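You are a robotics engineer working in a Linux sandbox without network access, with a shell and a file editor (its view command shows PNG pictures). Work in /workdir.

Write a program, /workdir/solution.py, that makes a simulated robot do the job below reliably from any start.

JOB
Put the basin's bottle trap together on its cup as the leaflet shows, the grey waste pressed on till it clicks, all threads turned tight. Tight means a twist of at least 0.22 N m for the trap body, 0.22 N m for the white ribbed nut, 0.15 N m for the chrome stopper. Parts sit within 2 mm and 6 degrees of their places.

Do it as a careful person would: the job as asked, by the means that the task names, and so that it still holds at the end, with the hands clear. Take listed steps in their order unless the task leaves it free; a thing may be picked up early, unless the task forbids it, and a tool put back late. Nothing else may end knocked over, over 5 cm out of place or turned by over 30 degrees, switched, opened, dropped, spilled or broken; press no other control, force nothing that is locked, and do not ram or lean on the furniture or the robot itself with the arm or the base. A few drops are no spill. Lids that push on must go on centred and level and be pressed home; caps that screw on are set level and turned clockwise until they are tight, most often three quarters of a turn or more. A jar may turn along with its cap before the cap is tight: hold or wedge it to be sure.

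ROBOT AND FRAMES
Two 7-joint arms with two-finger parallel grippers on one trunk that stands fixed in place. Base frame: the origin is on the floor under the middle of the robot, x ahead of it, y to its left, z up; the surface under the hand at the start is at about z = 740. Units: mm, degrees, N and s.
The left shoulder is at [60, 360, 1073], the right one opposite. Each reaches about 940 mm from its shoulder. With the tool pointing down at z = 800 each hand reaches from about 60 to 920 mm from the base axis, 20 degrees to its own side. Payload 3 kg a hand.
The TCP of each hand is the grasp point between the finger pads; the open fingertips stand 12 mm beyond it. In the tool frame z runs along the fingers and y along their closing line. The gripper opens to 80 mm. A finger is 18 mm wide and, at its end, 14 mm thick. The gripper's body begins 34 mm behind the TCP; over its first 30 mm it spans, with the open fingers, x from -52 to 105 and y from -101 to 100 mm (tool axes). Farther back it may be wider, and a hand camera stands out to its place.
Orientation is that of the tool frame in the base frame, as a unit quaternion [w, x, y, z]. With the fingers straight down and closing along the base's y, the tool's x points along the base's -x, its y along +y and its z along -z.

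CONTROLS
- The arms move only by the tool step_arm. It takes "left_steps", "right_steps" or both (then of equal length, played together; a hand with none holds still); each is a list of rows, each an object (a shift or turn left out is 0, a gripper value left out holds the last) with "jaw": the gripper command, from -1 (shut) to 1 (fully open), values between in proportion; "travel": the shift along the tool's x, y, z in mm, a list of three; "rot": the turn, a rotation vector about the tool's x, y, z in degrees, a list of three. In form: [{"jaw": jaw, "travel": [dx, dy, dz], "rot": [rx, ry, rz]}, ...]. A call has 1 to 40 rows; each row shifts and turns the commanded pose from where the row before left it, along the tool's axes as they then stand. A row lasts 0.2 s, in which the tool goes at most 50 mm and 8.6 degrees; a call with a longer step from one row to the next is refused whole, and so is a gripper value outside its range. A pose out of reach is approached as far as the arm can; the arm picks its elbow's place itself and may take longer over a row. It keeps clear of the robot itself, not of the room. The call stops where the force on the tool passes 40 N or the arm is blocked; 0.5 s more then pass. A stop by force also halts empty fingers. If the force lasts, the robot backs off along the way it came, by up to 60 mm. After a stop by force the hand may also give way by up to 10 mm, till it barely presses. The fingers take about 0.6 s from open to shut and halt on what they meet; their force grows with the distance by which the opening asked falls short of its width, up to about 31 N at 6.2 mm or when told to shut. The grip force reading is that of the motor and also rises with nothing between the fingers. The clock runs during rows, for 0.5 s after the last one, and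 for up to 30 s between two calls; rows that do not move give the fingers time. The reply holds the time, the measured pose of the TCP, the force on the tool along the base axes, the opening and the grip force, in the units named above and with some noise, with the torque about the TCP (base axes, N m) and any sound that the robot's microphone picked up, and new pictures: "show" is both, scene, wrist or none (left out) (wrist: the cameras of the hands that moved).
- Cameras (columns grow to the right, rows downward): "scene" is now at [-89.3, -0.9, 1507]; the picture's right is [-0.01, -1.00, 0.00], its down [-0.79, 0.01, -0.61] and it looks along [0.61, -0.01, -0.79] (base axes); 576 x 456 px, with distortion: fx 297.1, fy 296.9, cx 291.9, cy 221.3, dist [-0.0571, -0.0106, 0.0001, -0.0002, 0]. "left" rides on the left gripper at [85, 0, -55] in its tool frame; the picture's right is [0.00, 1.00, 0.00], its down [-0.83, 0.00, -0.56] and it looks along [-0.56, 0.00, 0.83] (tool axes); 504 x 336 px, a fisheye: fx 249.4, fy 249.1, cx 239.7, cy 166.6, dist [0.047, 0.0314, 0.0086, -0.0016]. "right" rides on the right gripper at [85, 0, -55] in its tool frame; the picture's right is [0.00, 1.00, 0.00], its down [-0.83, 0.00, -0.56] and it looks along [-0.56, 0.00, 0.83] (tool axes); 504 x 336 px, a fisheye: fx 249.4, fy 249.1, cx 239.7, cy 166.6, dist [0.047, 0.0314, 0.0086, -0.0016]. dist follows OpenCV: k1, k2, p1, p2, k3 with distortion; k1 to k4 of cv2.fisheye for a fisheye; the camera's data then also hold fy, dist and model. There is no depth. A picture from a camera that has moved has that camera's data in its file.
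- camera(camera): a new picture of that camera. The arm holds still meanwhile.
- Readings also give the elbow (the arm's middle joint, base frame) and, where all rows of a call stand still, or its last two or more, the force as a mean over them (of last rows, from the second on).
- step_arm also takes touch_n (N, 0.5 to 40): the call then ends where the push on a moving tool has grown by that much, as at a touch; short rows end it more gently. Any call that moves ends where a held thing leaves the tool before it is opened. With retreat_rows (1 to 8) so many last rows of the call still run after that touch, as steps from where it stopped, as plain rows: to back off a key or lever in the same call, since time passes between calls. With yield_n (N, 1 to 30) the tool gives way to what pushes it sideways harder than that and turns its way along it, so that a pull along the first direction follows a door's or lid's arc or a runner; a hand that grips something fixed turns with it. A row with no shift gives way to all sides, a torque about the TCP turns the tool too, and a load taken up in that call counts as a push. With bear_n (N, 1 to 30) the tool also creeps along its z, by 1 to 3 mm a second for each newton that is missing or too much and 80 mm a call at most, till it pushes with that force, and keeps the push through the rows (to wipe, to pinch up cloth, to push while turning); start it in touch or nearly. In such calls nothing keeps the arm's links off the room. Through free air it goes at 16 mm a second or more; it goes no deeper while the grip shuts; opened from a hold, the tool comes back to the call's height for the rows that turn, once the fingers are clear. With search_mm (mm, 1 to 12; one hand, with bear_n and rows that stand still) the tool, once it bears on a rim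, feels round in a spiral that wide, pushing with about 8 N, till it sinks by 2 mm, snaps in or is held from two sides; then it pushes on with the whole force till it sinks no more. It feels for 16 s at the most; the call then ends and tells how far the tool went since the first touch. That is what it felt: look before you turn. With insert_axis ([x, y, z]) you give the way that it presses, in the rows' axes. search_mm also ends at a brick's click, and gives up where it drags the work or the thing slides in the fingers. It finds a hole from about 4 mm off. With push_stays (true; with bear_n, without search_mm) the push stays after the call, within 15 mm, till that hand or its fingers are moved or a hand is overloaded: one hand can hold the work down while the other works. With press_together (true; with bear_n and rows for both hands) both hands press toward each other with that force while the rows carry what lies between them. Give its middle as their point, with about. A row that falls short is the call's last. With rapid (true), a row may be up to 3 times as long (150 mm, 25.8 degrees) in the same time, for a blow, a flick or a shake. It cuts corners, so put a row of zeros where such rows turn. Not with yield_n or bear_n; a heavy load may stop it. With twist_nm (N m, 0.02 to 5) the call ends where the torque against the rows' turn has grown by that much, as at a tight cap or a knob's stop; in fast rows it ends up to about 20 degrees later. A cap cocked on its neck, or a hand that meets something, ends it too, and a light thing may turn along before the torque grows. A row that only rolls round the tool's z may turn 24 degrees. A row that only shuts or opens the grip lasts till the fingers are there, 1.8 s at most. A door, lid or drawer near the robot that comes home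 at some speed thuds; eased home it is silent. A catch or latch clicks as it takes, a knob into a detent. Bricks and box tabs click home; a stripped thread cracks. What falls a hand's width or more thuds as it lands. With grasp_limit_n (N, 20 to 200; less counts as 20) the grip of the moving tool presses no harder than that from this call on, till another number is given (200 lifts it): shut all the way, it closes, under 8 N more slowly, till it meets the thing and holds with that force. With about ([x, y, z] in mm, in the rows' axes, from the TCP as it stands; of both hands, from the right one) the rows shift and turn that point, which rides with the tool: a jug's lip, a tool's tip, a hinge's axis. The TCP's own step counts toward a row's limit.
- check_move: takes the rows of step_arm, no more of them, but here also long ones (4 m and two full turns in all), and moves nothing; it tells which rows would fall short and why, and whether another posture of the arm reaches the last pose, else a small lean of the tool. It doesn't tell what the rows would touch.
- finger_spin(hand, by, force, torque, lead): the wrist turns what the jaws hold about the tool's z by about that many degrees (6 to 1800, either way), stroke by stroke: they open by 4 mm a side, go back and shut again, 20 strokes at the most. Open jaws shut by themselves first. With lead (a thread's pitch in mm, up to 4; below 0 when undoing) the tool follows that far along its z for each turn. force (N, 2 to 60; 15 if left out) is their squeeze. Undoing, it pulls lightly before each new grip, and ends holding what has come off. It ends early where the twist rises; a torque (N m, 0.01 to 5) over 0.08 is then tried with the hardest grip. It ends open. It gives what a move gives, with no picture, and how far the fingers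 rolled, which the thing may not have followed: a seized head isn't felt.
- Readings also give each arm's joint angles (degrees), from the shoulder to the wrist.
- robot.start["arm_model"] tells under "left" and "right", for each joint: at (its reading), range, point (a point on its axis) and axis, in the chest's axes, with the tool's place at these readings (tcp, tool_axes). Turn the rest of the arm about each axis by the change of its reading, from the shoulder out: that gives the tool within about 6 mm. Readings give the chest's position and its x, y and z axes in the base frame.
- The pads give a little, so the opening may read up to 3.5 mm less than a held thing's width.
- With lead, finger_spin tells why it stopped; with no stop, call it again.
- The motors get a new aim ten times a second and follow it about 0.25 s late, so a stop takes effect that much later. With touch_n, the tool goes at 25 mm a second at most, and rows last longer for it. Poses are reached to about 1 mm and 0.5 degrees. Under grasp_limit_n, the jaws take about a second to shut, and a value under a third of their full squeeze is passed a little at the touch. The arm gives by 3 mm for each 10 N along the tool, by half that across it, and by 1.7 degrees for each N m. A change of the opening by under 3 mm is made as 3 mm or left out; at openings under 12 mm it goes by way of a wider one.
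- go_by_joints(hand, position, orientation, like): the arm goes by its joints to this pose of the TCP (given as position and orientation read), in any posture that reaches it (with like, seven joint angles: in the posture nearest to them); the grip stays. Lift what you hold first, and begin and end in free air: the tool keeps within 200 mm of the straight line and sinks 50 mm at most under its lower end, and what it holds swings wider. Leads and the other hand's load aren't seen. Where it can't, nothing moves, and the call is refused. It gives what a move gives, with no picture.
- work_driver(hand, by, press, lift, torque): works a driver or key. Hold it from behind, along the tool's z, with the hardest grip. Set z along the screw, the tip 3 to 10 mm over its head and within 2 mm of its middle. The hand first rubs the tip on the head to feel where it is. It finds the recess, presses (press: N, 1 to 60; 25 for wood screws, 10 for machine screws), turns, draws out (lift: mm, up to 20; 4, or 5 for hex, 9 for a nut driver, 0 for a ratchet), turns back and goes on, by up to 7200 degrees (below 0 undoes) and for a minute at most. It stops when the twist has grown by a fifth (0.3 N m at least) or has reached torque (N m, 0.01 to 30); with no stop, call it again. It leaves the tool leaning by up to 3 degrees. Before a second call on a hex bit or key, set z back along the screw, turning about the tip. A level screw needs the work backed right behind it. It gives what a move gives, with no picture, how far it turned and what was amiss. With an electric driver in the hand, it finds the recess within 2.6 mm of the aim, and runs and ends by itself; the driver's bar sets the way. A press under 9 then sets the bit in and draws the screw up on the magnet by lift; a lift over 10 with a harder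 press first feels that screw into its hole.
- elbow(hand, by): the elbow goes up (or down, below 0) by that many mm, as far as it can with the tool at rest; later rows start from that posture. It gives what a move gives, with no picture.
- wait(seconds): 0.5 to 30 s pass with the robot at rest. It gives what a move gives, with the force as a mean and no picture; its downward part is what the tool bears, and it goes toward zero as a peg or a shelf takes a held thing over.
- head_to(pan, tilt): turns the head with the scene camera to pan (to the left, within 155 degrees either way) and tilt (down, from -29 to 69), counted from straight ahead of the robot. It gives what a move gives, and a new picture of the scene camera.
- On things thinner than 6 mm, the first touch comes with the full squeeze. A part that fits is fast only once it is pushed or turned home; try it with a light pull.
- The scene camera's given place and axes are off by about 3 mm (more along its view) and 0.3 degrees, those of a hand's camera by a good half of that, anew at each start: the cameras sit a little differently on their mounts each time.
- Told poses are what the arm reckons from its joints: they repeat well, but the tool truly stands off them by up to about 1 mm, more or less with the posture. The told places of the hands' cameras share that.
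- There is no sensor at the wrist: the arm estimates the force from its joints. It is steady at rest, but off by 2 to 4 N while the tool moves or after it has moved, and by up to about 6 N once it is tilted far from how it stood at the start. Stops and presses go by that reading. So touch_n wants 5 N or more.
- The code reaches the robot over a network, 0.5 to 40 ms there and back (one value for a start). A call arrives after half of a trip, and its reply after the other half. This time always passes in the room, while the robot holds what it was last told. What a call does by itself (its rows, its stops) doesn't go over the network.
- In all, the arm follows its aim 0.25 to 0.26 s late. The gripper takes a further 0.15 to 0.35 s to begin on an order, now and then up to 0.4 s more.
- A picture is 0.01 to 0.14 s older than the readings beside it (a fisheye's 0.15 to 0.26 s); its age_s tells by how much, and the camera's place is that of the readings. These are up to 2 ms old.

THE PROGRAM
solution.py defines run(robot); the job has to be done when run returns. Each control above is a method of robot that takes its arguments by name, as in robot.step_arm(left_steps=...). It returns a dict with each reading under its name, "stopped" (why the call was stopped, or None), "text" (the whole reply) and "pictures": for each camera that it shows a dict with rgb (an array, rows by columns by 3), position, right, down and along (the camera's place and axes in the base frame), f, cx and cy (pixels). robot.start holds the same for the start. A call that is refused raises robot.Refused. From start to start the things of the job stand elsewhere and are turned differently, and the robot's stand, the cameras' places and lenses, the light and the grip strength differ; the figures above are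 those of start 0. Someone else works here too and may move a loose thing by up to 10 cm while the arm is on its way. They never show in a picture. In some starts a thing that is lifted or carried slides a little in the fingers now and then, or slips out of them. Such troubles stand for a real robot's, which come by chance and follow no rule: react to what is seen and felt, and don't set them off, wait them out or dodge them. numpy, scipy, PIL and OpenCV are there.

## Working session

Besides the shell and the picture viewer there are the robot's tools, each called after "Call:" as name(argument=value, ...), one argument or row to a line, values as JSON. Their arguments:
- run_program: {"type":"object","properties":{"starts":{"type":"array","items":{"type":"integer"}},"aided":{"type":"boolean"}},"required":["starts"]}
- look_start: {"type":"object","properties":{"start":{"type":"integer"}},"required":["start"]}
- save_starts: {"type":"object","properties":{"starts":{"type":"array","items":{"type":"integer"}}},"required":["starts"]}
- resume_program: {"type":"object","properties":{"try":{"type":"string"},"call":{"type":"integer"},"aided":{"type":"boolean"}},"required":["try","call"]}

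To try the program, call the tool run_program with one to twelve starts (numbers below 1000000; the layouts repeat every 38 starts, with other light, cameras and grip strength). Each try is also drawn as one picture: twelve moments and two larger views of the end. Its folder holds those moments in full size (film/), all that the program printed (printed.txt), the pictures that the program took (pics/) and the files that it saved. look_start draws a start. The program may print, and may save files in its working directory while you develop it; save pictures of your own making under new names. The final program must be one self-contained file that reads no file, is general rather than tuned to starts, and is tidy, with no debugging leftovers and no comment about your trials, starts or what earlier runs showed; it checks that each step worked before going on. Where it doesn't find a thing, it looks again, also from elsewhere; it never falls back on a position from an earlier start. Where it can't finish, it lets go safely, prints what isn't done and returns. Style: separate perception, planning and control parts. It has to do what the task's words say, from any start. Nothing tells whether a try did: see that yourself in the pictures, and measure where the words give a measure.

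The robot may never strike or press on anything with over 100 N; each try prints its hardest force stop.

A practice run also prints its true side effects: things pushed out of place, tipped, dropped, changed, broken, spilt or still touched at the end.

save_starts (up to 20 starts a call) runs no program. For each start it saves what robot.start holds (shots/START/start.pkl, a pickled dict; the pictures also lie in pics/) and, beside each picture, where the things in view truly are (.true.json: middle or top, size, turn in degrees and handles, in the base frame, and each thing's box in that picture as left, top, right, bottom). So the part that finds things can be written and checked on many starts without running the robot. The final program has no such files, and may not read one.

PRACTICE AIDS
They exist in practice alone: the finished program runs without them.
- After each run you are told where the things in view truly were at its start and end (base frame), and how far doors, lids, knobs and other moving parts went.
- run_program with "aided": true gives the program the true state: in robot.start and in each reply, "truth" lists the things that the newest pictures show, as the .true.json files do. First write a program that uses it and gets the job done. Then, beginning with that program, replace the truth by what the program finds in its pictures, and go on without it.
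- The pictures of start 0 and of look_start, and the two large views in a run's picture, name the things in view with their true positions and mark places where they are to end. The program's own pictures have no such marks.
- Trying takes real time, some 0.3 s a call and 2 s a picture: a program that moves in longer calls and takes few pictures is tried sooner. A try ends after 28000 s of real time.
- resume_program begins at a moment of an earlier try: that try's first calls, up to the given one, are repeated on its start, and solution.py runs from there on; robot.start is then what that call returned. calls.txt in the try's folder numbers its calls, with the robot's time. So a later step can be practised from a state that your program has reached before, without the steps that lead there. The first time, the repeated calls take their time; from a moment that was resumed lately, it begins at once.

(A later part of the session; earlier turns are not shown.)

View /workdir/v.png

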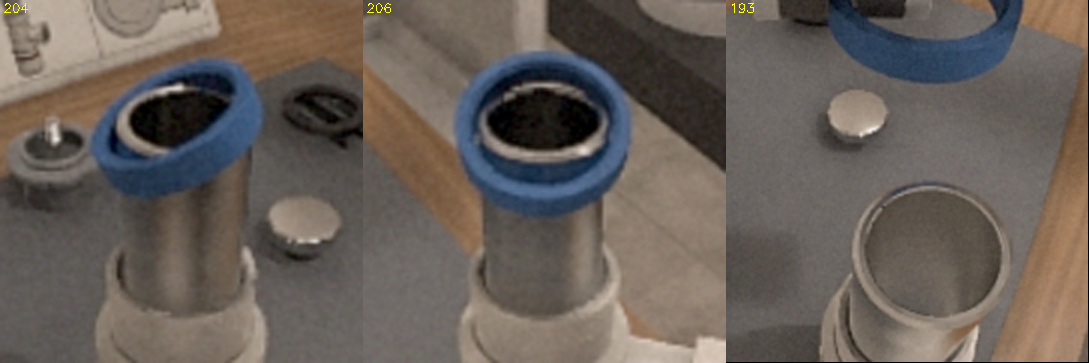

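```bash
cd /workdir && ls src dev runs | head -120 && wc -l src/*
```

```text
dev:
build.sh
crop.py
data.py
dbg.py
e1.py
e10.py
e11.py
e12.py
e13.py
e14.py
e15.py
e16.py
e17.py
e18.py
e19.py
e2.py
e20.py
e21.py
e22.py
e23.py
e24.py
e25.py
e3.py
e4.py
e5.py
e6.py
e7.py
e8.py
e9.py
ed.py
kin0.py
layouts.py
lg.py
lib0.py
lib1.py
measure.py
mont.py
off.py
pics.py
ref
resume.sh
survey.py
vis0.py

runs:
002_start1
004_start0
005_start0
006_start0
007_start0
008_start0
009_start0
010_start0
011_start0
012_start0
013_start0
014_start0
015_start0
016_start0
017_start0
018_start0
019_start0
020_start0
021_start0
022_start0
023_start0
024_start0
025_start0
026_start0
027_start0
028_start0
029_start0
030_start0
031_start0
032_start0
032_start22
033_start12
033_start21
034_start22
034_start32
034_start36
034_start8
035_start1
035_start10
035_start11
035_start12
035_start13
035_start2
035_start3
035_start4
035_start5
035_start6
035_start7
035_start9
036_start14
036_start15
036_start16
036_start17
036_start18
036_start19
036_start20
036_start21
036_start23
036_start24
036_start25
037_start26
037_start27
037_start28
037_start29
037_start30
037_start31
037_start33
037_start34
037_start35
037_start37
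038_start9
039_start9
040_start18
040_start9
  384 src/a_geometry.py
  252 src/b_perception.py
  225 src/b_search.py
   40 src/b_tracking.py
  146 src/c_planning.py
  222 src/c_plans.py
  217 src/d_control.py
  359 src/e_job.py
 1845 total
```

```bash
cd /workdir && cat src/a_geometry.py
```

```text
"""Puts a basin's bottle trap together on its cup with a two-armed robot.

The file has five parts: geometry and shapes, perception, planning, control, and
the job itself. Units are mm, degrees, N and N m. A pose is a 4x4 matrix (or a
stack of them), in the base frame unless it says otherwise.
"""
import copy
import functools
import itertools
from dataclasses import dataclass

import cv2
import numpy as np
from scipy.spatial.transform import Rotation

# ======================================================================
# Geometry and shapes
# ======================================================================

X, Y, Z = np.eye(3)


class Trouble(Exception):
    """A step did not go as it should."""


def shift(x=0.0, y=0.0, z=0.0):
    pose = np.eye(4)
    pose[:3, 3] = x, y, z
    return pose


def turn(axis, degrees):
    pose = np.eye(4)
    pose[:3, :3] = cv2.Rodrigues(np.radians(degrees) * np.asarray(axis, float))[0]
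    return pose


def moved(pose, offset):
    """The pose shifted along the base axes."""
    pose = np.array(pose)
    pose[..., :3, 3] += offset
    return pose


def placed(pose, position):
    """The pose with its origin put there."""
    return moved(pose, position - pose[:3, 3])


def spun(pose, axis, degrees, about):
    """The pose turned about a line through the point `about`."""
    return moved(turn(axis, degrees) @ moved(pose, -about), about)


def carry(pose, points):
    """Points of a frame, in the frame that `pose` is given in."""
    return points @ np.swapaxes(pose[..., :3, :3], -1, -2) + pose[..., None, :3, 3]


def inverse(pose):
    return np.linalg.inv(pose)


def norm(vectors):
    return np.linalg.norm(vectors, axis=-1)


def tilt_of(pose):
    """Angle between the pose's z and the vertical."""
    return np.degrees(np.arccos(np.clip(pose[..., 2, 2], -1, 1)))


def heading_of(vector):
    return np.degrees(np.arctan2(vector[1], vector[0]))


def axis_angle(first, second):
    """Angle between the z axes of two poses."""
    return tilt_of(inverse(first) @ second)


def levelled(pose):
    """The pose with its z turned upright by the shortest way."""
    side = np.cross(pose[:3, 2], Z)
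    return spun(pose, side / (norm(side) + 1e-12), tilt_of(pose), pose[:3, 3])


def steps(count):
    """Evenly spread angles round a circle."""
    return np.arange(count) * 360.0 / count


def circle(radius, z, count):
    angles = np.radians(steps(count))
    return np.c_[radius * np.cos(angles), radius * np.sin(angles), np.full(count, z)]


TOOL_DOWN = turn(Y, 180)


@dataclass
class Piece:
    """A solid of revolution about the z of `frame`.

    tubes: (inner radius, outer radius, bottom, top) of the stuff it is made of.
    rims: (radius, height) of the circles that show as edges in a picture.
    """
    frame: np.ndarray
    tubes: list
    rims: list


class Shape:
    """A rigid thing made of pieces; its origin is the middle of its foot."""

    def __init__(self, *pieces):
        self.pieces = pieces
        self.hull = np.vstack([
            carry(piece.frame, circle(outer, z, 16))
            for piece in pieces for _, outer, bottom, top in piece.tubes
            for z in np.linspace(bottom, top, 2 + int((top - bottom) / 25))])
        rims = [carry(piece.frame, circle(radius, z, 6 + int(radius * 1.2)))
                for piece in pieces for radius, z in piece.rims] or [np.zeros((0, 3))]
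        self.rim_points = np.vstack(rims)
        self.rim_ways = np.vstack([(np.roll(rim, -1, 0) - np.roll(rim, 1, 0)) / 2 for rim in rims])
        self.skin = np.vstack([
            carry(piece.frame, circle(radius, z, 12))
            for piece in pieces for inner, outer, bottom, top in piece.tubes
            for radius, z in [((inner + outer) / 2, bottom), ((inner + outer) / 2, top)]
            + [(outer, z) for z in np.arange(bottom + 6, top - 4, 16)]])
        self.height = self.hull[:, 2].max()
        self.middle = np.array([0, 0, self.height / 2])
        self.reach = norm(self.hull - self.middle).max()

    def topped(self, other, height):
        """This shape with another one sitting at that height."""
        return Shape(*self.pieces, *(Piece(shift(z=height) @ p.frame, p.tubes, p.rims)
                                     for p in other.pieces))

    def crown(self, depth=30):
        """The round top of this shape, down to that depth."""
        pieces = []
        for piece in self.pieces:
            cut = self.height - depth - piece.frame[2, 3]
            tubes = [(inner, outer, max(bottom, cut), top) for inner, outer, bottom, top in piece.tubes if top > cut]
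            if tubes and tilt_of(piece.frame) < 1:
                pieces.append(Piece(piece.frame, tubes, [rim for rim in piece.rims if rim[1] > cut]))
        return Shape(*pieces)

    def distance(self, points):
        """How far points (in the shape's frame) are from the stuff; 0 inside."""
        nearest = np.full(points.shape[:-1], np.inf)
        for piece in self.pieces:
            local = (points - piece.frame[:3, 3]) @ piece.frame[:3, :3]
            radius, z = np.hypot(local[..., 0], local[..., 1]), local[..., 2]
            for inner, outer, bottom, top in piece.tubes:
                across = np.maximum(np.maximum(inner - radius, radius - outer), 0)
                along = np.maximum(np.maximum(bottom - z, z - top), 0)
                nearest = np.minimum(nearest, np.hypot(across, along))
        return nearest

    def outline(self, eye):
        """Points on the edges that show from the eye, and the stretch of edge each stands for."""
        points, ways = [self.rim_points], [self.rim_ways]
        for piece in self.pieces:
            x, y, _ = (eye - piece.frame[:3, 3]) @ piece.frame[:3, :3]
            for _, outer, bottom, top in piece.tubes:
                count = int((top - bottom) / 4.5)
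                if count > 1 and np.hypot(x, y) > outer + 1:
                    angles = np.arctan2(y, x) + np.repeat([-1, 1], count) * np.arccos(outer / np.hypot(x, y))
                    heights = bottom + (top - bottom) * np.tile(np.arange(count) + 0.5, 2) / count
                    points.append(carry(piece.frame, np.c_[outer * np.cos(angles), outer * np.sin(angles), heights]))
                    ways.append(np.tile(piece.frame[:3, 2] * (top - bottom) / count, (2 * count, 1)))
        points, ways = np.vstack(points), np.vstack(ways)
        shown = ~self.hides(points, eye)
        return points[shown], ways[shown]

    def hides(self, points, eye, skin=0.25):
        """Which of the points the shape hides from the eye (both in its frame)."""
        hidden = np.zeros(len(points), bool)
        for piece in self.pieces:
            start = (points - piece.frame[:3, 3]) @ piece.frame[:3, :3]
            way = (eye - points) @ piece.frame[:3, :3] + 1e-9
            inner, outer, bottom, top = np.array(piece.tubes, float).T[:, :, None]
            enter = (bottom + skin - start[:, 2]) / way[:, 2]
            leave = (top - skin - start[:, 2]) / way[:, 2]
            first = np.maximum(np.minimum(enter, leave), 0)
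            last = np.minimum(np.maximum(enter, leave), 1)
            a = way[:, 0] ** 2 + way[:, 1] ** 2
            b = start[:, 0] * way[:, 0] + start[:, 1] * way[:, 1]
            c = start[:, 0] ** 2 + start[:, 1] ** 2
            closest = np.minimum(np.maximum(-b / a, first), last)
            near, at_first, at_last = ((a * t + 2 * b) * t + c for t in (closest, first, last))
            walled = (np.maximum(at_first, at_last) > (inner + skin) ** 2) | (inner == 0)
            hidden |= ((first < last) & (near < (outer - skin) ** 2) & walled).any(0)
        return hidden


def round_shape(tubes, rims):
    return Shape(Piece(np.eye(4), tubes, rims))


def ring_shape(inner, outer, height):
    return round_shape([(inner, outer, 0, height)],
                       [(r, z) for r in (inner, outer) for z in (0, height)])


SHAPES = {
    'cup': round_shape([(0, 27.4, 0, 3), (19.3, 27.4, 3, 36), (19.3, 22.3, 36, 52)],
                       [(27.4, 1.5), (27.4, 36), (22.3, 52), (19.3, 52)]),
    'seal': ring_shape(23.0, 27.3, 5),
    'body': Shape(
        Piece(np.eye(4), [(23.4, 28, 0, 13.4), (0, 25.6, 13.4, 58.7), (0, 22.3, 58.7, 61.7), (16.2, 20.6, 61.7, 84)],
              [(27.7, 0), (24.4, 0), (27.8, 13.4), (25.6, 58.7), (20.8, 61.7), (19.9, 84), (16.2, 84)]),
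        Piece(shift(z=36.5) @ turn(Y, 90), [(0, 17.4, 20, 44), (0, 21.2, 44, 57.5)],
              [(21, 44.3), (20.5, 57.5), (15.6, 57.5)])),
    'pipe': ring_shape(12.9, 15.7, 92),
    'washer': ring_shape(16.4, 20.2, 9),
    'nut': round_shape([(21, 25.6, 0, 19), (16.3, 25.6, 19, 22)],
                       [(25.6, 1.2), (21, 0), (25.6, 21.2), (16.3, 22)]),
    'waste': round_shape([(16.6, 20, 0, 25), (16.6, 28, 25, 29), (16.6, 19.5, 29, 33), (0, 16.6, 18, 22),
                          (0, 4, 22, 50)],
                         [(20, 0), (16.6, 0), (28, 25.2), (28, 29), (19.5, 33), (16.6, 33), (3.7, 50)]),
    'gasket': ring_shape(20.5, 27.9, 6),
    'strainer': round_shape([(4, 14, 0, 8.5), (4, 28, 8.5, 12)],
                            [(14, 0), (28, 8.5), (28, 11.4), (4, 12.4)]),
    'stopper': round_shape([(0, 10, 0, 12.7), (0, 18.1, 12.7, 21), (0, 8, 21, 24)],
                           [(10, 0), (18.1, 12.7), (18.1, 21)]),
}

# The tilts at which each part can rest on a level surface.
REST_TILTS = {'cup': (0, 90), 'seal': (0,), 'body': (0, 93), 'pipe': (0, 90), 'washer': (0,), 'nut': (0, 90, 180),
              'waste': (0, 73, 138), 'gasket': (0,), 'strainer': (0, 31, 180), 'stopper': (0, 59, 180)}
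ON_RAILS = ('seal', 'gasket')


@dataclass
class Part:
    """How a part is handled. Heights count from its own foot, but for `lands` and `seat`."""
    title: str
    lands: float              # how high over the cup's foot it stops when it is put on
    seat: float               # how high it sits in the end
    grip: float               # height of the TCP in a straight grip
    pivot: float              # height about which a slanted grip is turned
    width: float              # finger gap when it is held
    aside: float = 0.0        # how far off its axis a ring is gripped by its wall
    soft: bool = False        # it squashes between the fingers
    press: tuple = None       # finger gap and height of the face for pressing it home
    pitch: float = None       # of its thread
    tight: float = None       # the twist that it must have
    spare_handles: tuple = ()  # other round places by which it can be moved

    @property
    def opening(self):
        return 68.0 if self.soft else 16.0 if self.aside else self.width + 16


# In the leaflet's order.
PARTS = {
    'cup': Part('trap cup', 0, 0, 30, 24, 53),
    'seal': Part('red seal', 50.5, 36, 13.5, 4, 5, aside=24.2, press=(47, 5)),
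    'body': Part('trap body', 47, 41, 77, 73, 40.7, pitch=2.0, tight=0.22,
                 spare_handles=(shift(51, 0, 36.5) @ turn(Y, 90),)),
    'pipe': Part('chrome pipe', 81, 81, 82, 76, 30.8, press=(14, 92), spare_handles=(shift(z=46),)),
    'washer': Part('blue washer', 169, 125, 16, 7, 5.5, aside=17.5, press=(34.5, 9)),
    'nut': Part('white ribbed nut', 122, 116, 26, 17, 50, pitch=2.0, tight=0.22),
    'waste': Part('grey waste', 160, 155, 29, 27, 54.6, press=(43, 29)),
    'gasket': Part('black gasket', 188, 184, 12.5, 4, 32, soft=True, press=(43, 6)),
    'strainer': Part('chrome strainer', 186, 182, 16, 10, 55, press=(24, 12)),
    'stopper': Part('chrome stopper', 202, 194, 22, 17, 35.2, pitch=1.25, tight=0.15),
}


def built(name, with_it=True):
    """The shape of the trap when it is built up to this part."""
    shape = SHAPES['cup']
    for other in list(PARTS)[1:list(PARTS).index(name) + with_it]:
        shape = shape.topped(SHAPES[other], PARTS[other].seat)
    return shape


TABLE_Z = 740.0
BOARD_Z = 750.0
BOARD_HALF = np.array([140.0, 330.0])
RAIL_Z = 758.0
RAILS = round_shape([(0, 33, 0, RAIL_Z - BOARD_Z)], [])
LEAFLET_HALF = 210.0          # half its width; its origin is the middle of its front edge
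LEAFLET_TOP = np.array([135.0, 265.0])   # how far back and how high its upper edge is
LEAFLET_DEPTH = 193.0


def finger_balls(gap):
    """Balls (x, y, z, radius) in the tool frame that cover the fingers."""
    tips = [(x, out, z, 2) for x in (-7, 0, 7) for out in (2, 7.5, 13) for z in (10, 3, -4)]
    shanks = [(x, out, z, 6) for x in (-4.5, 4.5) for out, z in ((14, -10), (19, -18), (20, -28), (8, -30))]
    finger = np.array(tips + shanks, float) + [0, gap / 2, 0, 0]
    return np.vstack([finger, finger * [1, -1, 1, 1]])


HAND_BALLS = np.array(
    [(x, y, -48, 14) for x in (-13, 0, 13) for y in np.linspace(-87, 87, 13)]      # front of the palm
    + [(0, y, -75, 31) for y in np.linspace(-72, 72, 7)]                           # back of the palm
    + [(-38, 0, -66, 18), (-38, 0, -84, 18)]                                       # cable box
    + [(88, 0, -60, 23), (55, 0, -80, 15)]                                         # camera and its stay
    + [(0, y, -122, 28) for y in (-60, 60)] + [(0, 0, -135, 50), (0, 0, -205, 60)],  # last two links
    float)


def hand_balls(gap):
    return np.vstack([finger_balls(gap), HAND_BALLS])


@dataclass
class Thing:
    shape: Shape
    pose: np.ndarray

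    @property
    def middle(self):
        return carry(self.pose, self.shape.middle[None])[0]

    def distance(self, points):
        local = (points - self.pose[:3, 3]) @ self.pose[:3, :3]
        rough = norm(local - self.shape.middle) - self.shape.reach
        near = rough < 110
        rough[near] = self.shape.distance(local[near])
        return rough


class World:
    """Where everything is known to be."""

    def __init__(self):
        self.board = None
        self.leaflet = None
        self.wall = None          # how far to the right of the board's middle
        self.rails = []
        self.idle_arm = None      # balls round the arm that is not at work
        self.things = {}          # by name; 'cup' is the trap as far as it is built

    def but_with(self, name, thing):
        """The world as it would be with a thing in another place, and neither arm in the way."""
        world = copy.copy(self)
        world.things, world.idle_arm = {**self.things, name: thing}, None
        return world

    def past_board(self, points):
        """How far points lie outside the board's outline, seen from above; below 0 inside."""
        local = (points - self.board[:3, 3]) @ self.board[:3, :2]
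        return (abs(local) - BOARD_HALF).max(-1)

    def floor_at(self, points):
        return np.where(self.past_board(points) < 0, BOARD_Z, TABLE_Z)

    def floor_distance(self, points):
        distance = points[..., 2] - TABLE_Z
        if self.board is not None:
            distance = np.minimum(distance, np.maximum(self.past_board(points), points[..., 2] - BOARD_Z))
        for rails in self.rails:
            distance = np.minimum(distance, rails.distance(points))
        return distance

    def leaflet_distance(self, points):
        if self.leaflet is None:
            return np.full(points.shape[:-1], np.inf)
        back, side, up = np.moveaxis((points - self.leaflet[:3, 3]) @ self.leaflet[:3, :3], -1, 0)
        face = (up * LEAFLET_TOP[0] - back * LEAFLET_TOP[1]) / norm(LEAFLET_TOP)
        return np.max([face, abs(side) - LEAFLET_HALF, up - LEAFLET_TOP[1], back - LEAFLET_DEPTH], 0) - 10

    def wall_distance(self, points):
        return (points - self.board[:3, 3]) @ self.board[:3, 1] + self.wall

    def things_distance(self, points, but=()):
        distance = np.minimum(self.leaflet_distance(points), self.wall_distance(points))
        for *middle, radius in self.idle_arm if self.idle_arm is not None else ():
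            distance = np.minimum(distance, norm(points - middle) - radius)
        for name, thing in self.things.items():
            if name not in but:
                distance = np.minimum(distance, thing.distance(points))
        return distance

    def distance(self, points, but=()):
        return np.minimum(self.floor_distance(points), self.things_distance(points, but))
```

```bash
cd /workdir && cat src/d_control.py
```

```text
# ======================================================================
# Control
# ======================================================================

def touched(reply):
    """Whether a call ended at the touch that it was told to feel for."""
    return 'as much as was asked' in (reply['stopped'] or '')


class Rig:
    """The robot and its newest readings."""

    def __init__(self, robot):
        self.robot = robot
        self.readings = dict(robot.start)
        self.sounds = ''
        self.world = World()
        chest = shift(*robot.start['chest position'])
        chest[:3, :3] = np.array(robot.start['chest axes']).T
        self.hands = [Hand(self, side, Kinematics(robot.start['arm_model'][side], chest))
                      for side in ('left', 'right')]

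    def call(self, control, **arguments):
        try:
            reply = getattr(self.robot, control)(**arguments)
        except self.robot.Refused as refusal:
            raise Trouble(f'{control} was refused: {refusal}') from refusal
        self.readings.update(reply)
        self.sounds += str(reply.get('heard') or '')
        return reply

    def other(self, hand):
        return self.hands[hand is self.hands[0]]

    def choose(self, what, planner):
        """The hand for which the planner gives the cheaper Plan, and that Plan. The other arm makes way."""
        options = []
        for hand in self.hands:
            self.world.idle_arm = self.other(hand).parked_bulk
            if plan := planner(hand):
                options.append((hand, plan))
        if not options:
            raise Trouble(f'neither hand can {what}')
        hand, plan = min(options, key=lambda option: option[1].cost + 0.7 * option[0].parked)
        self.other(hand).park()
        self.world.idle_arm = self.other(hand).bulk()
        return hand, plan

    def look_at(self, target, distance, **wishes):
        """A picture of the target from whichever hand gets the better view."""
        hand, plan = self.choose('get a view', lambda hand: plan_look(self.world, hand, target, distance, **wishes))
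        hand.travel(plan.tool, plan.joints)
        return hand.look()

    def look_round(self, target, distance, elevations):
        """Two pictures of the target from different sides."""
        first = self.look_at(target, distance, elevations=elevations)
        return [first, self.look_at(target, distance, elevations=elevations, unlike=first.eye)]

    def look_ahead(self):
        """A picture of the table from the head."""
        return View(self.call('head_to', pan=0, tilt=46)['pictures']['scene'])


class Hand:
    """One arm with its gripper and its camera."""

    def __init__(self, rig, side, kinematics):
        self.rig, self.side, self.kinematics = rig, side, kinematics
        self.mount = find_mount(rig.robot.start['pictures'][side])
        self.load = None          # the held Thing, with its pose in the tool frame
        self.commanded = self.pose
        self.parked, self.parked_bulk = False, None

    def reading(self, name):
        return np.array(self.rig.readings[f'{self.side}_{name}'], float)

    @property
    def pose(self):
        pose = shift(*self.reading('position'))
        pose[:3, :3] = Rotation.from_quat(np.roll(self.reading('orientation'), -1)).as_matrix()
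        return pose

    @property
    def joints(self):
        return self.reading('joint angles')

    @property
    def gap(self):
        return float(self.reading('finger_gap'))

    def balls(self):
        """Balls in the tool frame that cover the hand and what it holds."""
        balls = hand_balls(self.gap)
        if self.load is None:
            return balls
        hull = carry(self.load.pose, self.load.shape.hull)
        return np.vstack([balls, np.c_[hull, np.ones(len(hull))]])

    def bulk(self):
        """A few big balls in the base frame that cover the hand and the forearm."""
        middles, radii = self.kinematics.arm_balls(self.joints[None])
        hand = carry(self.pose, np.array([[0, 0, -70.0], [0, 0, -180]]))
        return np.c_[np.vstack([middles[0], hand]), np.r_[radii, 115, 75]]

    def play(self, rows, **options):
        """Runs rows of step_arm, up to the first stop."""
        self.parked = False
        for first in range(0, len(rows), 40):
            reply = self.rig.call('step_arm', **{f'{self.side}_steps': rows[first:first + 40]}, **options)
            start = end = self.commanded
            for row in rows[first:first + 40]:
                end = end @ shift(*row.get('travel', ())) @ turn(row.get('rot', 0 * Z), 1)
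            way = (end - start)[:3, 3]
            if touched(reply):
                end = moved(start, way * ((self.pose - start)[:3, 3] @ way) / (way @ way))
            elif reply['stopped'] or norm((self.pose - end)[:3, 3]) > 10 + norm(self.reading('ft_force')):
                end = self.pose
            self.commanded = end
            if reply['stopped']:
                break
        return reply

    def rows_to(self, target, stride, swivel=7.0):
        """Rows that lead straight from the present pose to the target."""
        change = inverse(self.commanded) @ target
        twist = Rotation.from_matrix(change[:3, :3]).as_rotvec()
        count = int(np.ceil(max(norm(change[:3, 3]) / stride, np.degrees(norm(twist)) / swivel, 1)))
        return [{'travel': (change[:3, 3] @ cv2.Rodrigues(twist * row / count)[0] / count).tolist(),
                 'rot': np.degrees(twist / count).tolist()} for row in range(count)]

    def go(self, rows, **options):
        """Runs rows that should meet nothing."""
        return self.unhindered(self.play(rows, **options))

    def unhindered(self, reply):
        if reply['stopped']:
            raise Trouble(f"the {self.side} hand was stopped: {reply['stopped']}")
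        return reply

    def move(self, target, stride=25.0):
        """Goes straight to a pose through free air."""
        self.go(self.rows_to(target, stride))
        off = norm(self.pose[:3, 3] - target[:3, 3])
        if off > 12:
            raise Trouble(f'the {self.side} hand fell {off:.0f} mm short')

    def creep(self, target):
        """Goes slowly to a pose and lets the arm settle there."""
        self.go(self.rows_to(target, 10.0) + [{}] * 2)

    def feel(self, target, force=8.0, stride=2.0):
        """Goes straight toward a pose until it meets something with that force; tells whether it did."""
        reply = self.play(self.rows_to(target, stride), touch_n=force)
        if 'left the tool' in (reply['stopped'] or ''):
            self.unhindered(reply)
        return bool(reply['stopped'])

    def press(self, depth, force):
        """Goes down, by at most that depth and what the arm gives, until it pushes with that force."""
        depth += 0.7 * force
        stride = max(depth / 39.9, 1.0)
        return self.feel(moved(self.commanded, -depth * Z), force - 2 * stride, stride)

    def rise(self, height, stride=25.0):
        self.move(moved(self.commanded, height * Z), stride)

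    def roll(self, degrees, stride=23.0):
        """Rows that turn the tool about its own axis; clockwise, when it points down."""
        count = int(np.ceil(abs(degrees) / stride))
        return [{'rot': [0, 0, degrees / count]}] * count if count else [{}]

    def travel(self, goal, joints):
        """Goes to a pose anywhere, round and over what is in the way."""
        self.rig.world.idle_arm = self.rig.other(self).bulk()
        route = plan_route(self.rig.world, self, goal, joints)
        if route is None:
            raise Trouble(f'no free way for the {self.side} hand')
        rise, end, end_joints = route
        if rise is not None:
            self.move(rise)
        self.parked = False
        postures = np.linspace(self.joints, end_joints, 2 + int(abs(end_joints - self.joints)[:6].max() / 70))[1:]
        for pose, posture in zip([*self.kinematics.forward(postures)[0][:-1], end], postures):
            reply = self.rig.call('go_by_joints', hand=self.side, position=pose[:3, 3].tolist(), like=posture.tolist(),
                                  orientation=np.roll(Rotation.from_matrix(pose[:3, :3]).as_quat(), 1).tolist())
            self.commanded = self.pose if reply['stopped'] else pose
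            self.unhindered(reply)
        if not np.allclose(end, goal):
            self.move(goal)

    def park(self):
        """Goes up and to its own side, out of the other arm's way."""
        if not self.parked:
            self.travel(*plan_rest(self.rig.world, self))
            self.set_gap(80)
            self.parked, self.parked_bulk = True, self.bulk()

    def set_gap(self, gap, limit=200):
        if abs(gap - self.gap) > 0.7:
            self.play([{'jaw': gap / 40 - 1}], grasp_limit_n=limit)

    def grip(self, part):
        self.set_gap(part.width if part.soft else 0, limit=20 if part.aside else 200)

    def holds(self, part):
        """Whether the fingers feel something of the part's width between them."""
        if part.soft:
            return self.reading('grip_force') > 4 and self.gap > 25
        return self.reading('grip_force') > 10 and abs(self.gap - part.width) < 4 and self.gap > 1

    def look(self, rows=()):
        """A picture from this hand's camera, with the arm at rest after the rows."""
        picture = self.go([*rows, {}], show='wrist')['pictures'][self.side]
        return View(picture, self.pose, self.mount, self.gap)
```

```bash
cd /workdir && cat src/e_job.py
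```

```text
# ======================================================================
# The job
# ======================================================================

ATTEMPTS = 3
SURE = 0.2                # the least fitness at which a sighting is believed
FINGERTIP = 12.0          # beyond the TCP
AIM_ASIDE = 45.0          # where the trap stands, along the tool's x, to be seen past the fingers


class Lookout:
    """Keeps the world up to date by looking."""

    def __init__(self, rig):
        self.rig, self.world = rig, rig.world
        self.loose = list(PARTS)      # the parts that lie about

    def read_room(self):
        world = self.world
        views = [View(self.rig.robot.start['pictures']['scene'])]
        world.board = find_board(views)
        world.wall = find_wall(views, world.board)
        for hand in self.rig.hands:
            hand.park()
        views = [self.rig.look_ahead()]
        world.board = find_board(views)
        world.wall, world.leaflet = find_wall(views, world.board), find_leaflet(views, world.board)
        views = self.overviews(world.board @ shift(35), (95, 270))
        world.board = find_board(views, world.board)
        self.search(views, self.loose, world.board @ shift(40), (224, 450))
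        world.rails = [Thing(RAILS, shift(*world.things[name].middle[:2], BOARD_Z))
                       for name in ON_RAILS if name in world.things]

    def overviews(self, frame, half):
        """Pictures from above of an area of the table."""
        grid = plan_grid(frame, half, 185).swapaxes(0, 1)
        grid[1::2] = grid[1::2, ::-1].copy()
        ahead, views = heading_of(self.world.board[:3, 0]), []
        for target in grid.reshape(-1, 3):
            try:
                views.append(self.rig.look_at(target, 300, elevations=(78, 68), headings=(ahead, ahead + 180)))
            except Trouble as trouble:
                print(f'An overview is left out: {trouble}.')
        return views

    def search(self, views, names, frame, half):
        found = find_parts(views, self.world, names, frame, half) if views else {}
        self.world.things.update({name: thing for name, (_, thing) in found.items()})

    def locate(self, name):
        """Finds exactly how a part lies, searching ever more widely if need be. Gives the close views of it."""
        world = self.world
        for area in ('spot', 'near', 'table'):
            if area == 'near' and name in world.things:
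                frame = placed(world.board, world.things[name].middle)
                self.search(self.rig.look_round(frame[:3, 3], 300, (78, 65)), [name], frame, (140, 140))
            elif area == 'table':
                frame = world.board @ shift(60)
                self.search(self.overviews(frame, (185, 462)), self.loose, frame, (290, 580))
            if name in world.things:
                middle = world.things[name].middle
                views = self.rig.look_round(middle, 150 + SHAPES[name].reach, (75, 60, 48))
                sighting = study_part(views, world, name, middle)
                if sighting and sighting[0] > SURE:
                    world.things[name] = sighting[1]
                    return views
        raise Trouble(f'the {PARTS[name].title} is nowhere to be seen')

    def locate_trap(self):
        """Finds where the trap stands and how it is turned. Gives the views of it."""
        trap = self.world.things['cup']
        for radius, distance in ((14, 150), (112, 250), (14, 150)):
            views = self.rig.look_round(trap.middle + trap.shape.height / 5 * Z, distance + trap.shape.height / 3, (45, 55))
            score, pose = find_trap(views, trap, radius)
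            if score > SURE:
                trap.pose = pose
                if radius < 20:
                    return views
        raise Trouble('the trap is not standing where it can be seen')


class Fitter:
    """Puts the trap together, part by part."""

    def __init__(self, rig):
        self.rig, self.world, self.lookout = rig, rig.world, Lookout(rig)
        self.done = []

    @property
    def trap(self):
        return self.world.things['cup']

    # Picking up and setting down

    def pick(self, name):
        """Grips a loose part and lifts it. Gives the hand that holds it."""
        world, part = self.world, PARTS[name]
        views = self.lookout.locate(name)
        hand, plan = self.rig.choose(f'grip the {part.title}', lambda hand: plan_pick(world, hand, name))
        hand.set_gap(part.opening)
        hand.travel(plan.tool @ shift(z=-STAND_OFF), plan.joints)
        thing, view = world.things[name], hand.look()
        pose = fit(thing.shape, thing.pose, views + [view], (2, 2, 0.3, 0, 0, 0))
        if fitness(thing.shape, pose, [view]) < 0.5 * fitness(thing.shape, pose, views):
            raise Trouble(f'the {part.title} no longer lies as it did')
        grip = inverse(thing.pose) @ plan.tool
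        hand.move(pose @ grip @ shift(z=-35))
        hand.feel(pose @ grip, stride=3.0)
        if norm((pose @ grip - hand.pose)[:3, 3]) > 4:
            raise Trouble(f'the fingers met something on the way to the {part.title}')
        hand.grip(part)
        if not hand.holds(part):
            raise Trouble(f'the fingers shut to {hand.gap:.0f} mm on the {part.title}')
        x, _, z = (inverse(hand.pose) @ pose @ grip)[:3, 3]
        hand.load = Thing(world.things.pop(name).shape, shift(x, 0, z) @ inverse(grip))
        self.check_load(hand, name, hand.look(hand.rows_to(moved(hand.commanded, STAND_OFF * Z), 12.0)))
        return hand

    def check_load(self, hand, name, view):
        """Makes sure that the part is still held, and notes how it sits in the fingers."""
        if not hand.holds(PARTS[name]):
            raise Trouble(f'the {PARTS[name].title} slipped out of the fingers')
        if not PARTS[name].soft:
            hand.load = find_load(view, name, hand.load)

    def set_down(self, hand, name, to_work=False):
        """Rests the held part on the board: where it can be gripped better, or where the trap is to be built."""
        world, hands, title = self.world, self.rig.hands, PARTS[name].title
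        plan = (plan_set_down(world, hand, name, *plan_work_spots(world, hands)) if to_work
                else plan_set_down(world, hand, name, *plan_spare_spots(world, hand), hands))
        if plan is None:
            raise Trouble(f'there is no room to set the {title} down')
        hand.travel(moved(plan.tool, STAND_OFF * Z), plan.joints)
        hand.rise(20 - STAND_OFF, 12.0)
        hand.press(20, 9.0)
        world.things[name] = Thing(hand.load.shape, hand.pose @ hand.load.pose)
        self.let_go(hand, name)
        hand.move(hand.commanded @ shift(z=-STAND_OFF))

    def let_go(self, hand, name):
        hand.load = None
        hand.set_gap(PARTS[name].opening)

    def fetch(self, name):
        """Gives a hand that holds the part straight from above, after as many new grips as that takes."""
        for _ in range(5):
            hand = self.pick(name)
            if lean_of(hand.load.pose) < 5:
                return hand
            self.set_down(hand, name)
        raise Trouble(f'the {PARTS[name].title} cannot be gripped straight')

    # Putting parts on

    def aim(self, hand, view, blockers=()):
        """Notes where the trap stands, as this hand's camera sees it."""
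        score, pose = find_top([view], self.trap, blockers)
        if score < SURE:
            raise Trouble('the trap is not where it was')
        self.trap.pose = pose

    def hover(self, hand, plan):
        """Goes next to a planned pose over the trap. Gives the view of the trap from there."""
        aside = plan.tool @ shift(-AIM_ASIDE)
        hand.travel(aside, hand.kinematics.solve(aside[None], plan.joints)[0][0])
        return hand.look()

    def bring_over(self, hand, height):
        """Holds the part level, with its foot over the middle of the trap at that height."""
        goal = placed(levelled(hand.commanded @ hand.load.pose), self.trap.pose[:3, 3] + height * Z)
        hand.creep(goal @ inverse(hand.load.pose))

    def put_on(self, hand, name):
        """Lowers the held part onto the trap as far as it goes by itself."""
        part, trap = PARTS[name], self.trap
        plan = plan_over(self.world, hand, trap.shape.height + 18, inverse(hand.load.pose),
                         WOUND_UP if part.pitch else -20)
        if plan is None:
            raise Trouble(f'the {hand.side} hand cannot get over the trap')
        view = self.hover(hand, plan)
        self.check_load(hand, name, view)
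        self.aim(hand, view, [Thing(hand.load.shape, view.tool @ hand.load.pose)])
        hand.move(plan.tool)
        self.bring_over(hand, trap.shape.height + 4)
        if part.soft:
            self.bring_over(hand, part.lands + 4)
            hand.load = find_load(hand.look(), name, hand.load)
            self.bring_over(hand, part.lands + 3)
        hand.press(self.height_of_load(hand) - part.lands, 9.0)
        if (proud := self.height_of_load(hand) - part.lands) > 3:
            raise Trouble(f'the {part.title} stuck {proud:.0f} mm too high')
        print('   landed', name, round(proud, 1))
        if name in ('waste', 'gasket'):
            hand.press(part.lands - part.seat + 3, 18.0)
        self.lookout.loose.remove(name)
        hand.load = None

    def height_of_load(self, hand):
        return (hand.pose @ hand.load.pose - self.trap.pose)[2, 3]

    def come_over(self, height, gap, roll=-20):
        """Gives an empty hand that stands centred over the trap, with its TCP at that height."""
        hand, plan = self.rig.choose('get over the trap', lambda hand: plan_over(self.world, hand, height, TOOL_DOWN, roll))
        hand.set_gap(gap)
        hand.travel(plan.tool, plan.joints)
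        return hand

    def press_home(self, name, roll):
        """Presses a part down with the fingertips."""
        part = PARTS[name]
        gap, face = part.press
        above = max(self.trap.shape.height, part.lands + face + 6) + 4
        hand = self.come_over(above + FINGERTIP, gap, roll)
        top = hand.commanded
        hand.press(above - part.seat - face, 32.0)
        print('   press', name, round(hand.pose[2, 3] - BOARD_Z - FINGERTIP - face - part.seat, 1))
        hand.move(top)

    def inspect(self, name, below):
        """Looks at the trap from two sides. Gives how far the newest part stands above its seat, at its highest."""
        views = self.lookout.locate_trap()
        score, pose = find_on_trap(views, Thing(below, self.trap.pose), name)
        print('   inspect', name, round(score, 2), (pose[:3, 3] - PARTS[name].seat * Z).round(1), tilt_of(pose).round(1))
        return pose[2, 3] - PARTS[name].seat

    # Threads

    def screw_down(self, hand, name, strokes):
        """Turns a part that the hand grips down its thread, with the trap standing free."""
        part, trap = PARTS[name], self.trap
        for stroke in range(strokes):
            if stroke:
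                view = hand.look(hand.roll(90 - STROKE))
                shape = SHAPES[name].crown(SHAPES[name].height)
                guess = shift(*hand.pose[:3, 3] - part.grip * Z)
                pose = fit(shape, guess, [view], (2, 2, 1, 0, 0, 0))
                print('   stroke', stroke, (pose - guess)[:3, 3].round(1), round(pose[2, 3] - BOARD_Z - part.seat, 1), round(fitness(shape, pose, [view]), 2))
                upright = levelled(hand.commanded @ TOOL_DOWN) @ TOOL_DOWN
                hand.go(hand.rows_to(placed(upright, pose[:3, 3] + part.grip * Z), 10.0) + hand.roll(-90))
                hand.grip(part)
            lead = part.pitch * STROKE / 360
            hand.go([{'travel': [0, 0, 2 + lead]}, *hand.roll(STROKE), {'travel': [0, 0, -2]}])
            self.let_go(hand, name)
        trap.pose = placed(trap.pose, [*hand.pose[:2, 3], BOARD_Z])
        hand.rise(STAND_OFF)

    def tighten(self, name):
        """Turns a part tight with one hand while the other holds the trap from the side."""
        part, trap = PARTS[name], self.trap
        hand = self.come_over(trap.shape.height + FINGERTIP + 8, part.opening)
        holder = self.rig.other(hand)
        self.world.idle_arm = None
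        hold = plan_hold(self.world, hand, holder, name)
        if hold is None:
            raise Trouble('the trap cannot be held as it stands')
        roll, lift, plan = hold
        hand.go(hand.roll(roll))
        top = placed(hand.commanded, trap.pose[:3, 3] + (part.seat + part.grip) * Z)
        hand.feel(top, stride=3.0)
        hand.grip(part)
        stand_off = plan.tool @ shift(z=-HOLDER_STAND_OFF)
        holder.travel(stand_off, plan.joints)
        hand.rise(lift, 10.0)
        holder.move(plan.tool @ shift(z=-50))
        holder.feel(plan.tool, stride=4.0)
        holder.set_gap(0)
        self.twist(hand, holder, part)
        holder.set_gap(80)
        holder.move(stand_off)
        if lift:
            hand.rise(8 - lift, 10.0)
            hand.feel(moved(hand.commanded, -16 * Z), force=6.0, stride=1.0)
        self.let_go(hand, name)
        trap.pose = placed(trap.pose, [*hand.pose[:2, 3], BOARD_Z])
        hand.rise(STAND_OFF)
        holder.park()

    def twist(self, hand, holder, part):
        """Turns the gripped part in small steps until both hands feel well over the twist that it must have."""
        def felt():
            return (hand.reading('ft_torque')[2] - holder.reading('ft_torque')[2]) / 2

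        hand.go([{}] * 3)
        idle, twists = felt(), [0.0]
        for _ in range(TIGHTENING_TURN // 3):
            hand.go(hand.roll(3, stride=1) + [{}] * 3)
            twists.append(felt() - idle)
            if min(twists[-2:]) > 2.1 * part.tight:
                break
        print('   twists', np.round(twists, 2))

    # The whole

    def fit_part(self, name):
        part, below = PARTS[name], built(name, False)
        if name in self.lookout.loose:
            hand = self.fetch(name)
            if name == 'cup':
                self.set_down(hand, name, to_work=True)
                self.lookout.loose.remove(name)
                return
            self.put_on(hand, name)
            self.trap.shape = built(name)
            if part.pitch:
                self.screw_down(hand, name, int((part.lands - part.seat) / part.pitch * 360 / STROKE + 1.5))
            else:
                self.let_go(hand, name)
                hand.rise(35)
                self.press_home(name, 20)
        for roll in (-70, 20, -25):
            if self.inspect(name, below) < 1.3 or part.pitch:
                break
            self.press_home(name, roll)
        if part.pitch:
            self.tighten(name)

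    def free_hands(self, name):
        """After a mishap: leaves both hands empty and clear, with what they held resting on the board."""
        part = PARTS[name]
        for hand in self.rig.hands:
            if hand.load and hand.holds(part):
                hand.rise(min(1060 - hand.pose[2, 3], 30 + hand.load.shape.height), 10.0)
                self.set_down(hand, name)
            elif not hand.parked:
                if hand.load:
                    self.world.things[name] = Thing(hand.load.shape, shift(*hand.pose[:2, 3], BOARD_Z))
                hand.load = None
                hand.set_gap(min(hand.gap + 10, 80))
                if hand.pose[2, 3] < 1000:
                    hand.feel(hand.commanded @ shift(z=-40), force=15.0, stride=5.0)

    def finish_part(self, name):
        """Fits a part, trying anew after each mishap."""
        for attempt in range(ATTEMPTS):
            try:
                if attempt:
                    self.free_hands(name)
                return self.fit_part(name)
            except Trouble as trouble:
                print(f'While fitting the {PARTS[name].title}: {trouble}.')
        raise Trouble(f'the {PARTS[name].title} could not be fitted')

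    def work(self):
        self.lookout.read_room()
        for name in PARTS:
            self.finish_part(name)
            self.done.append(name)
        for hand in self.rig.hands:
            hand.park()


def run(robot):
    fitter = Fitter(Rig(robot))
    try:
        fitter.work()
    except Trouble as trouble:
        print('Trouble', trouble)
```

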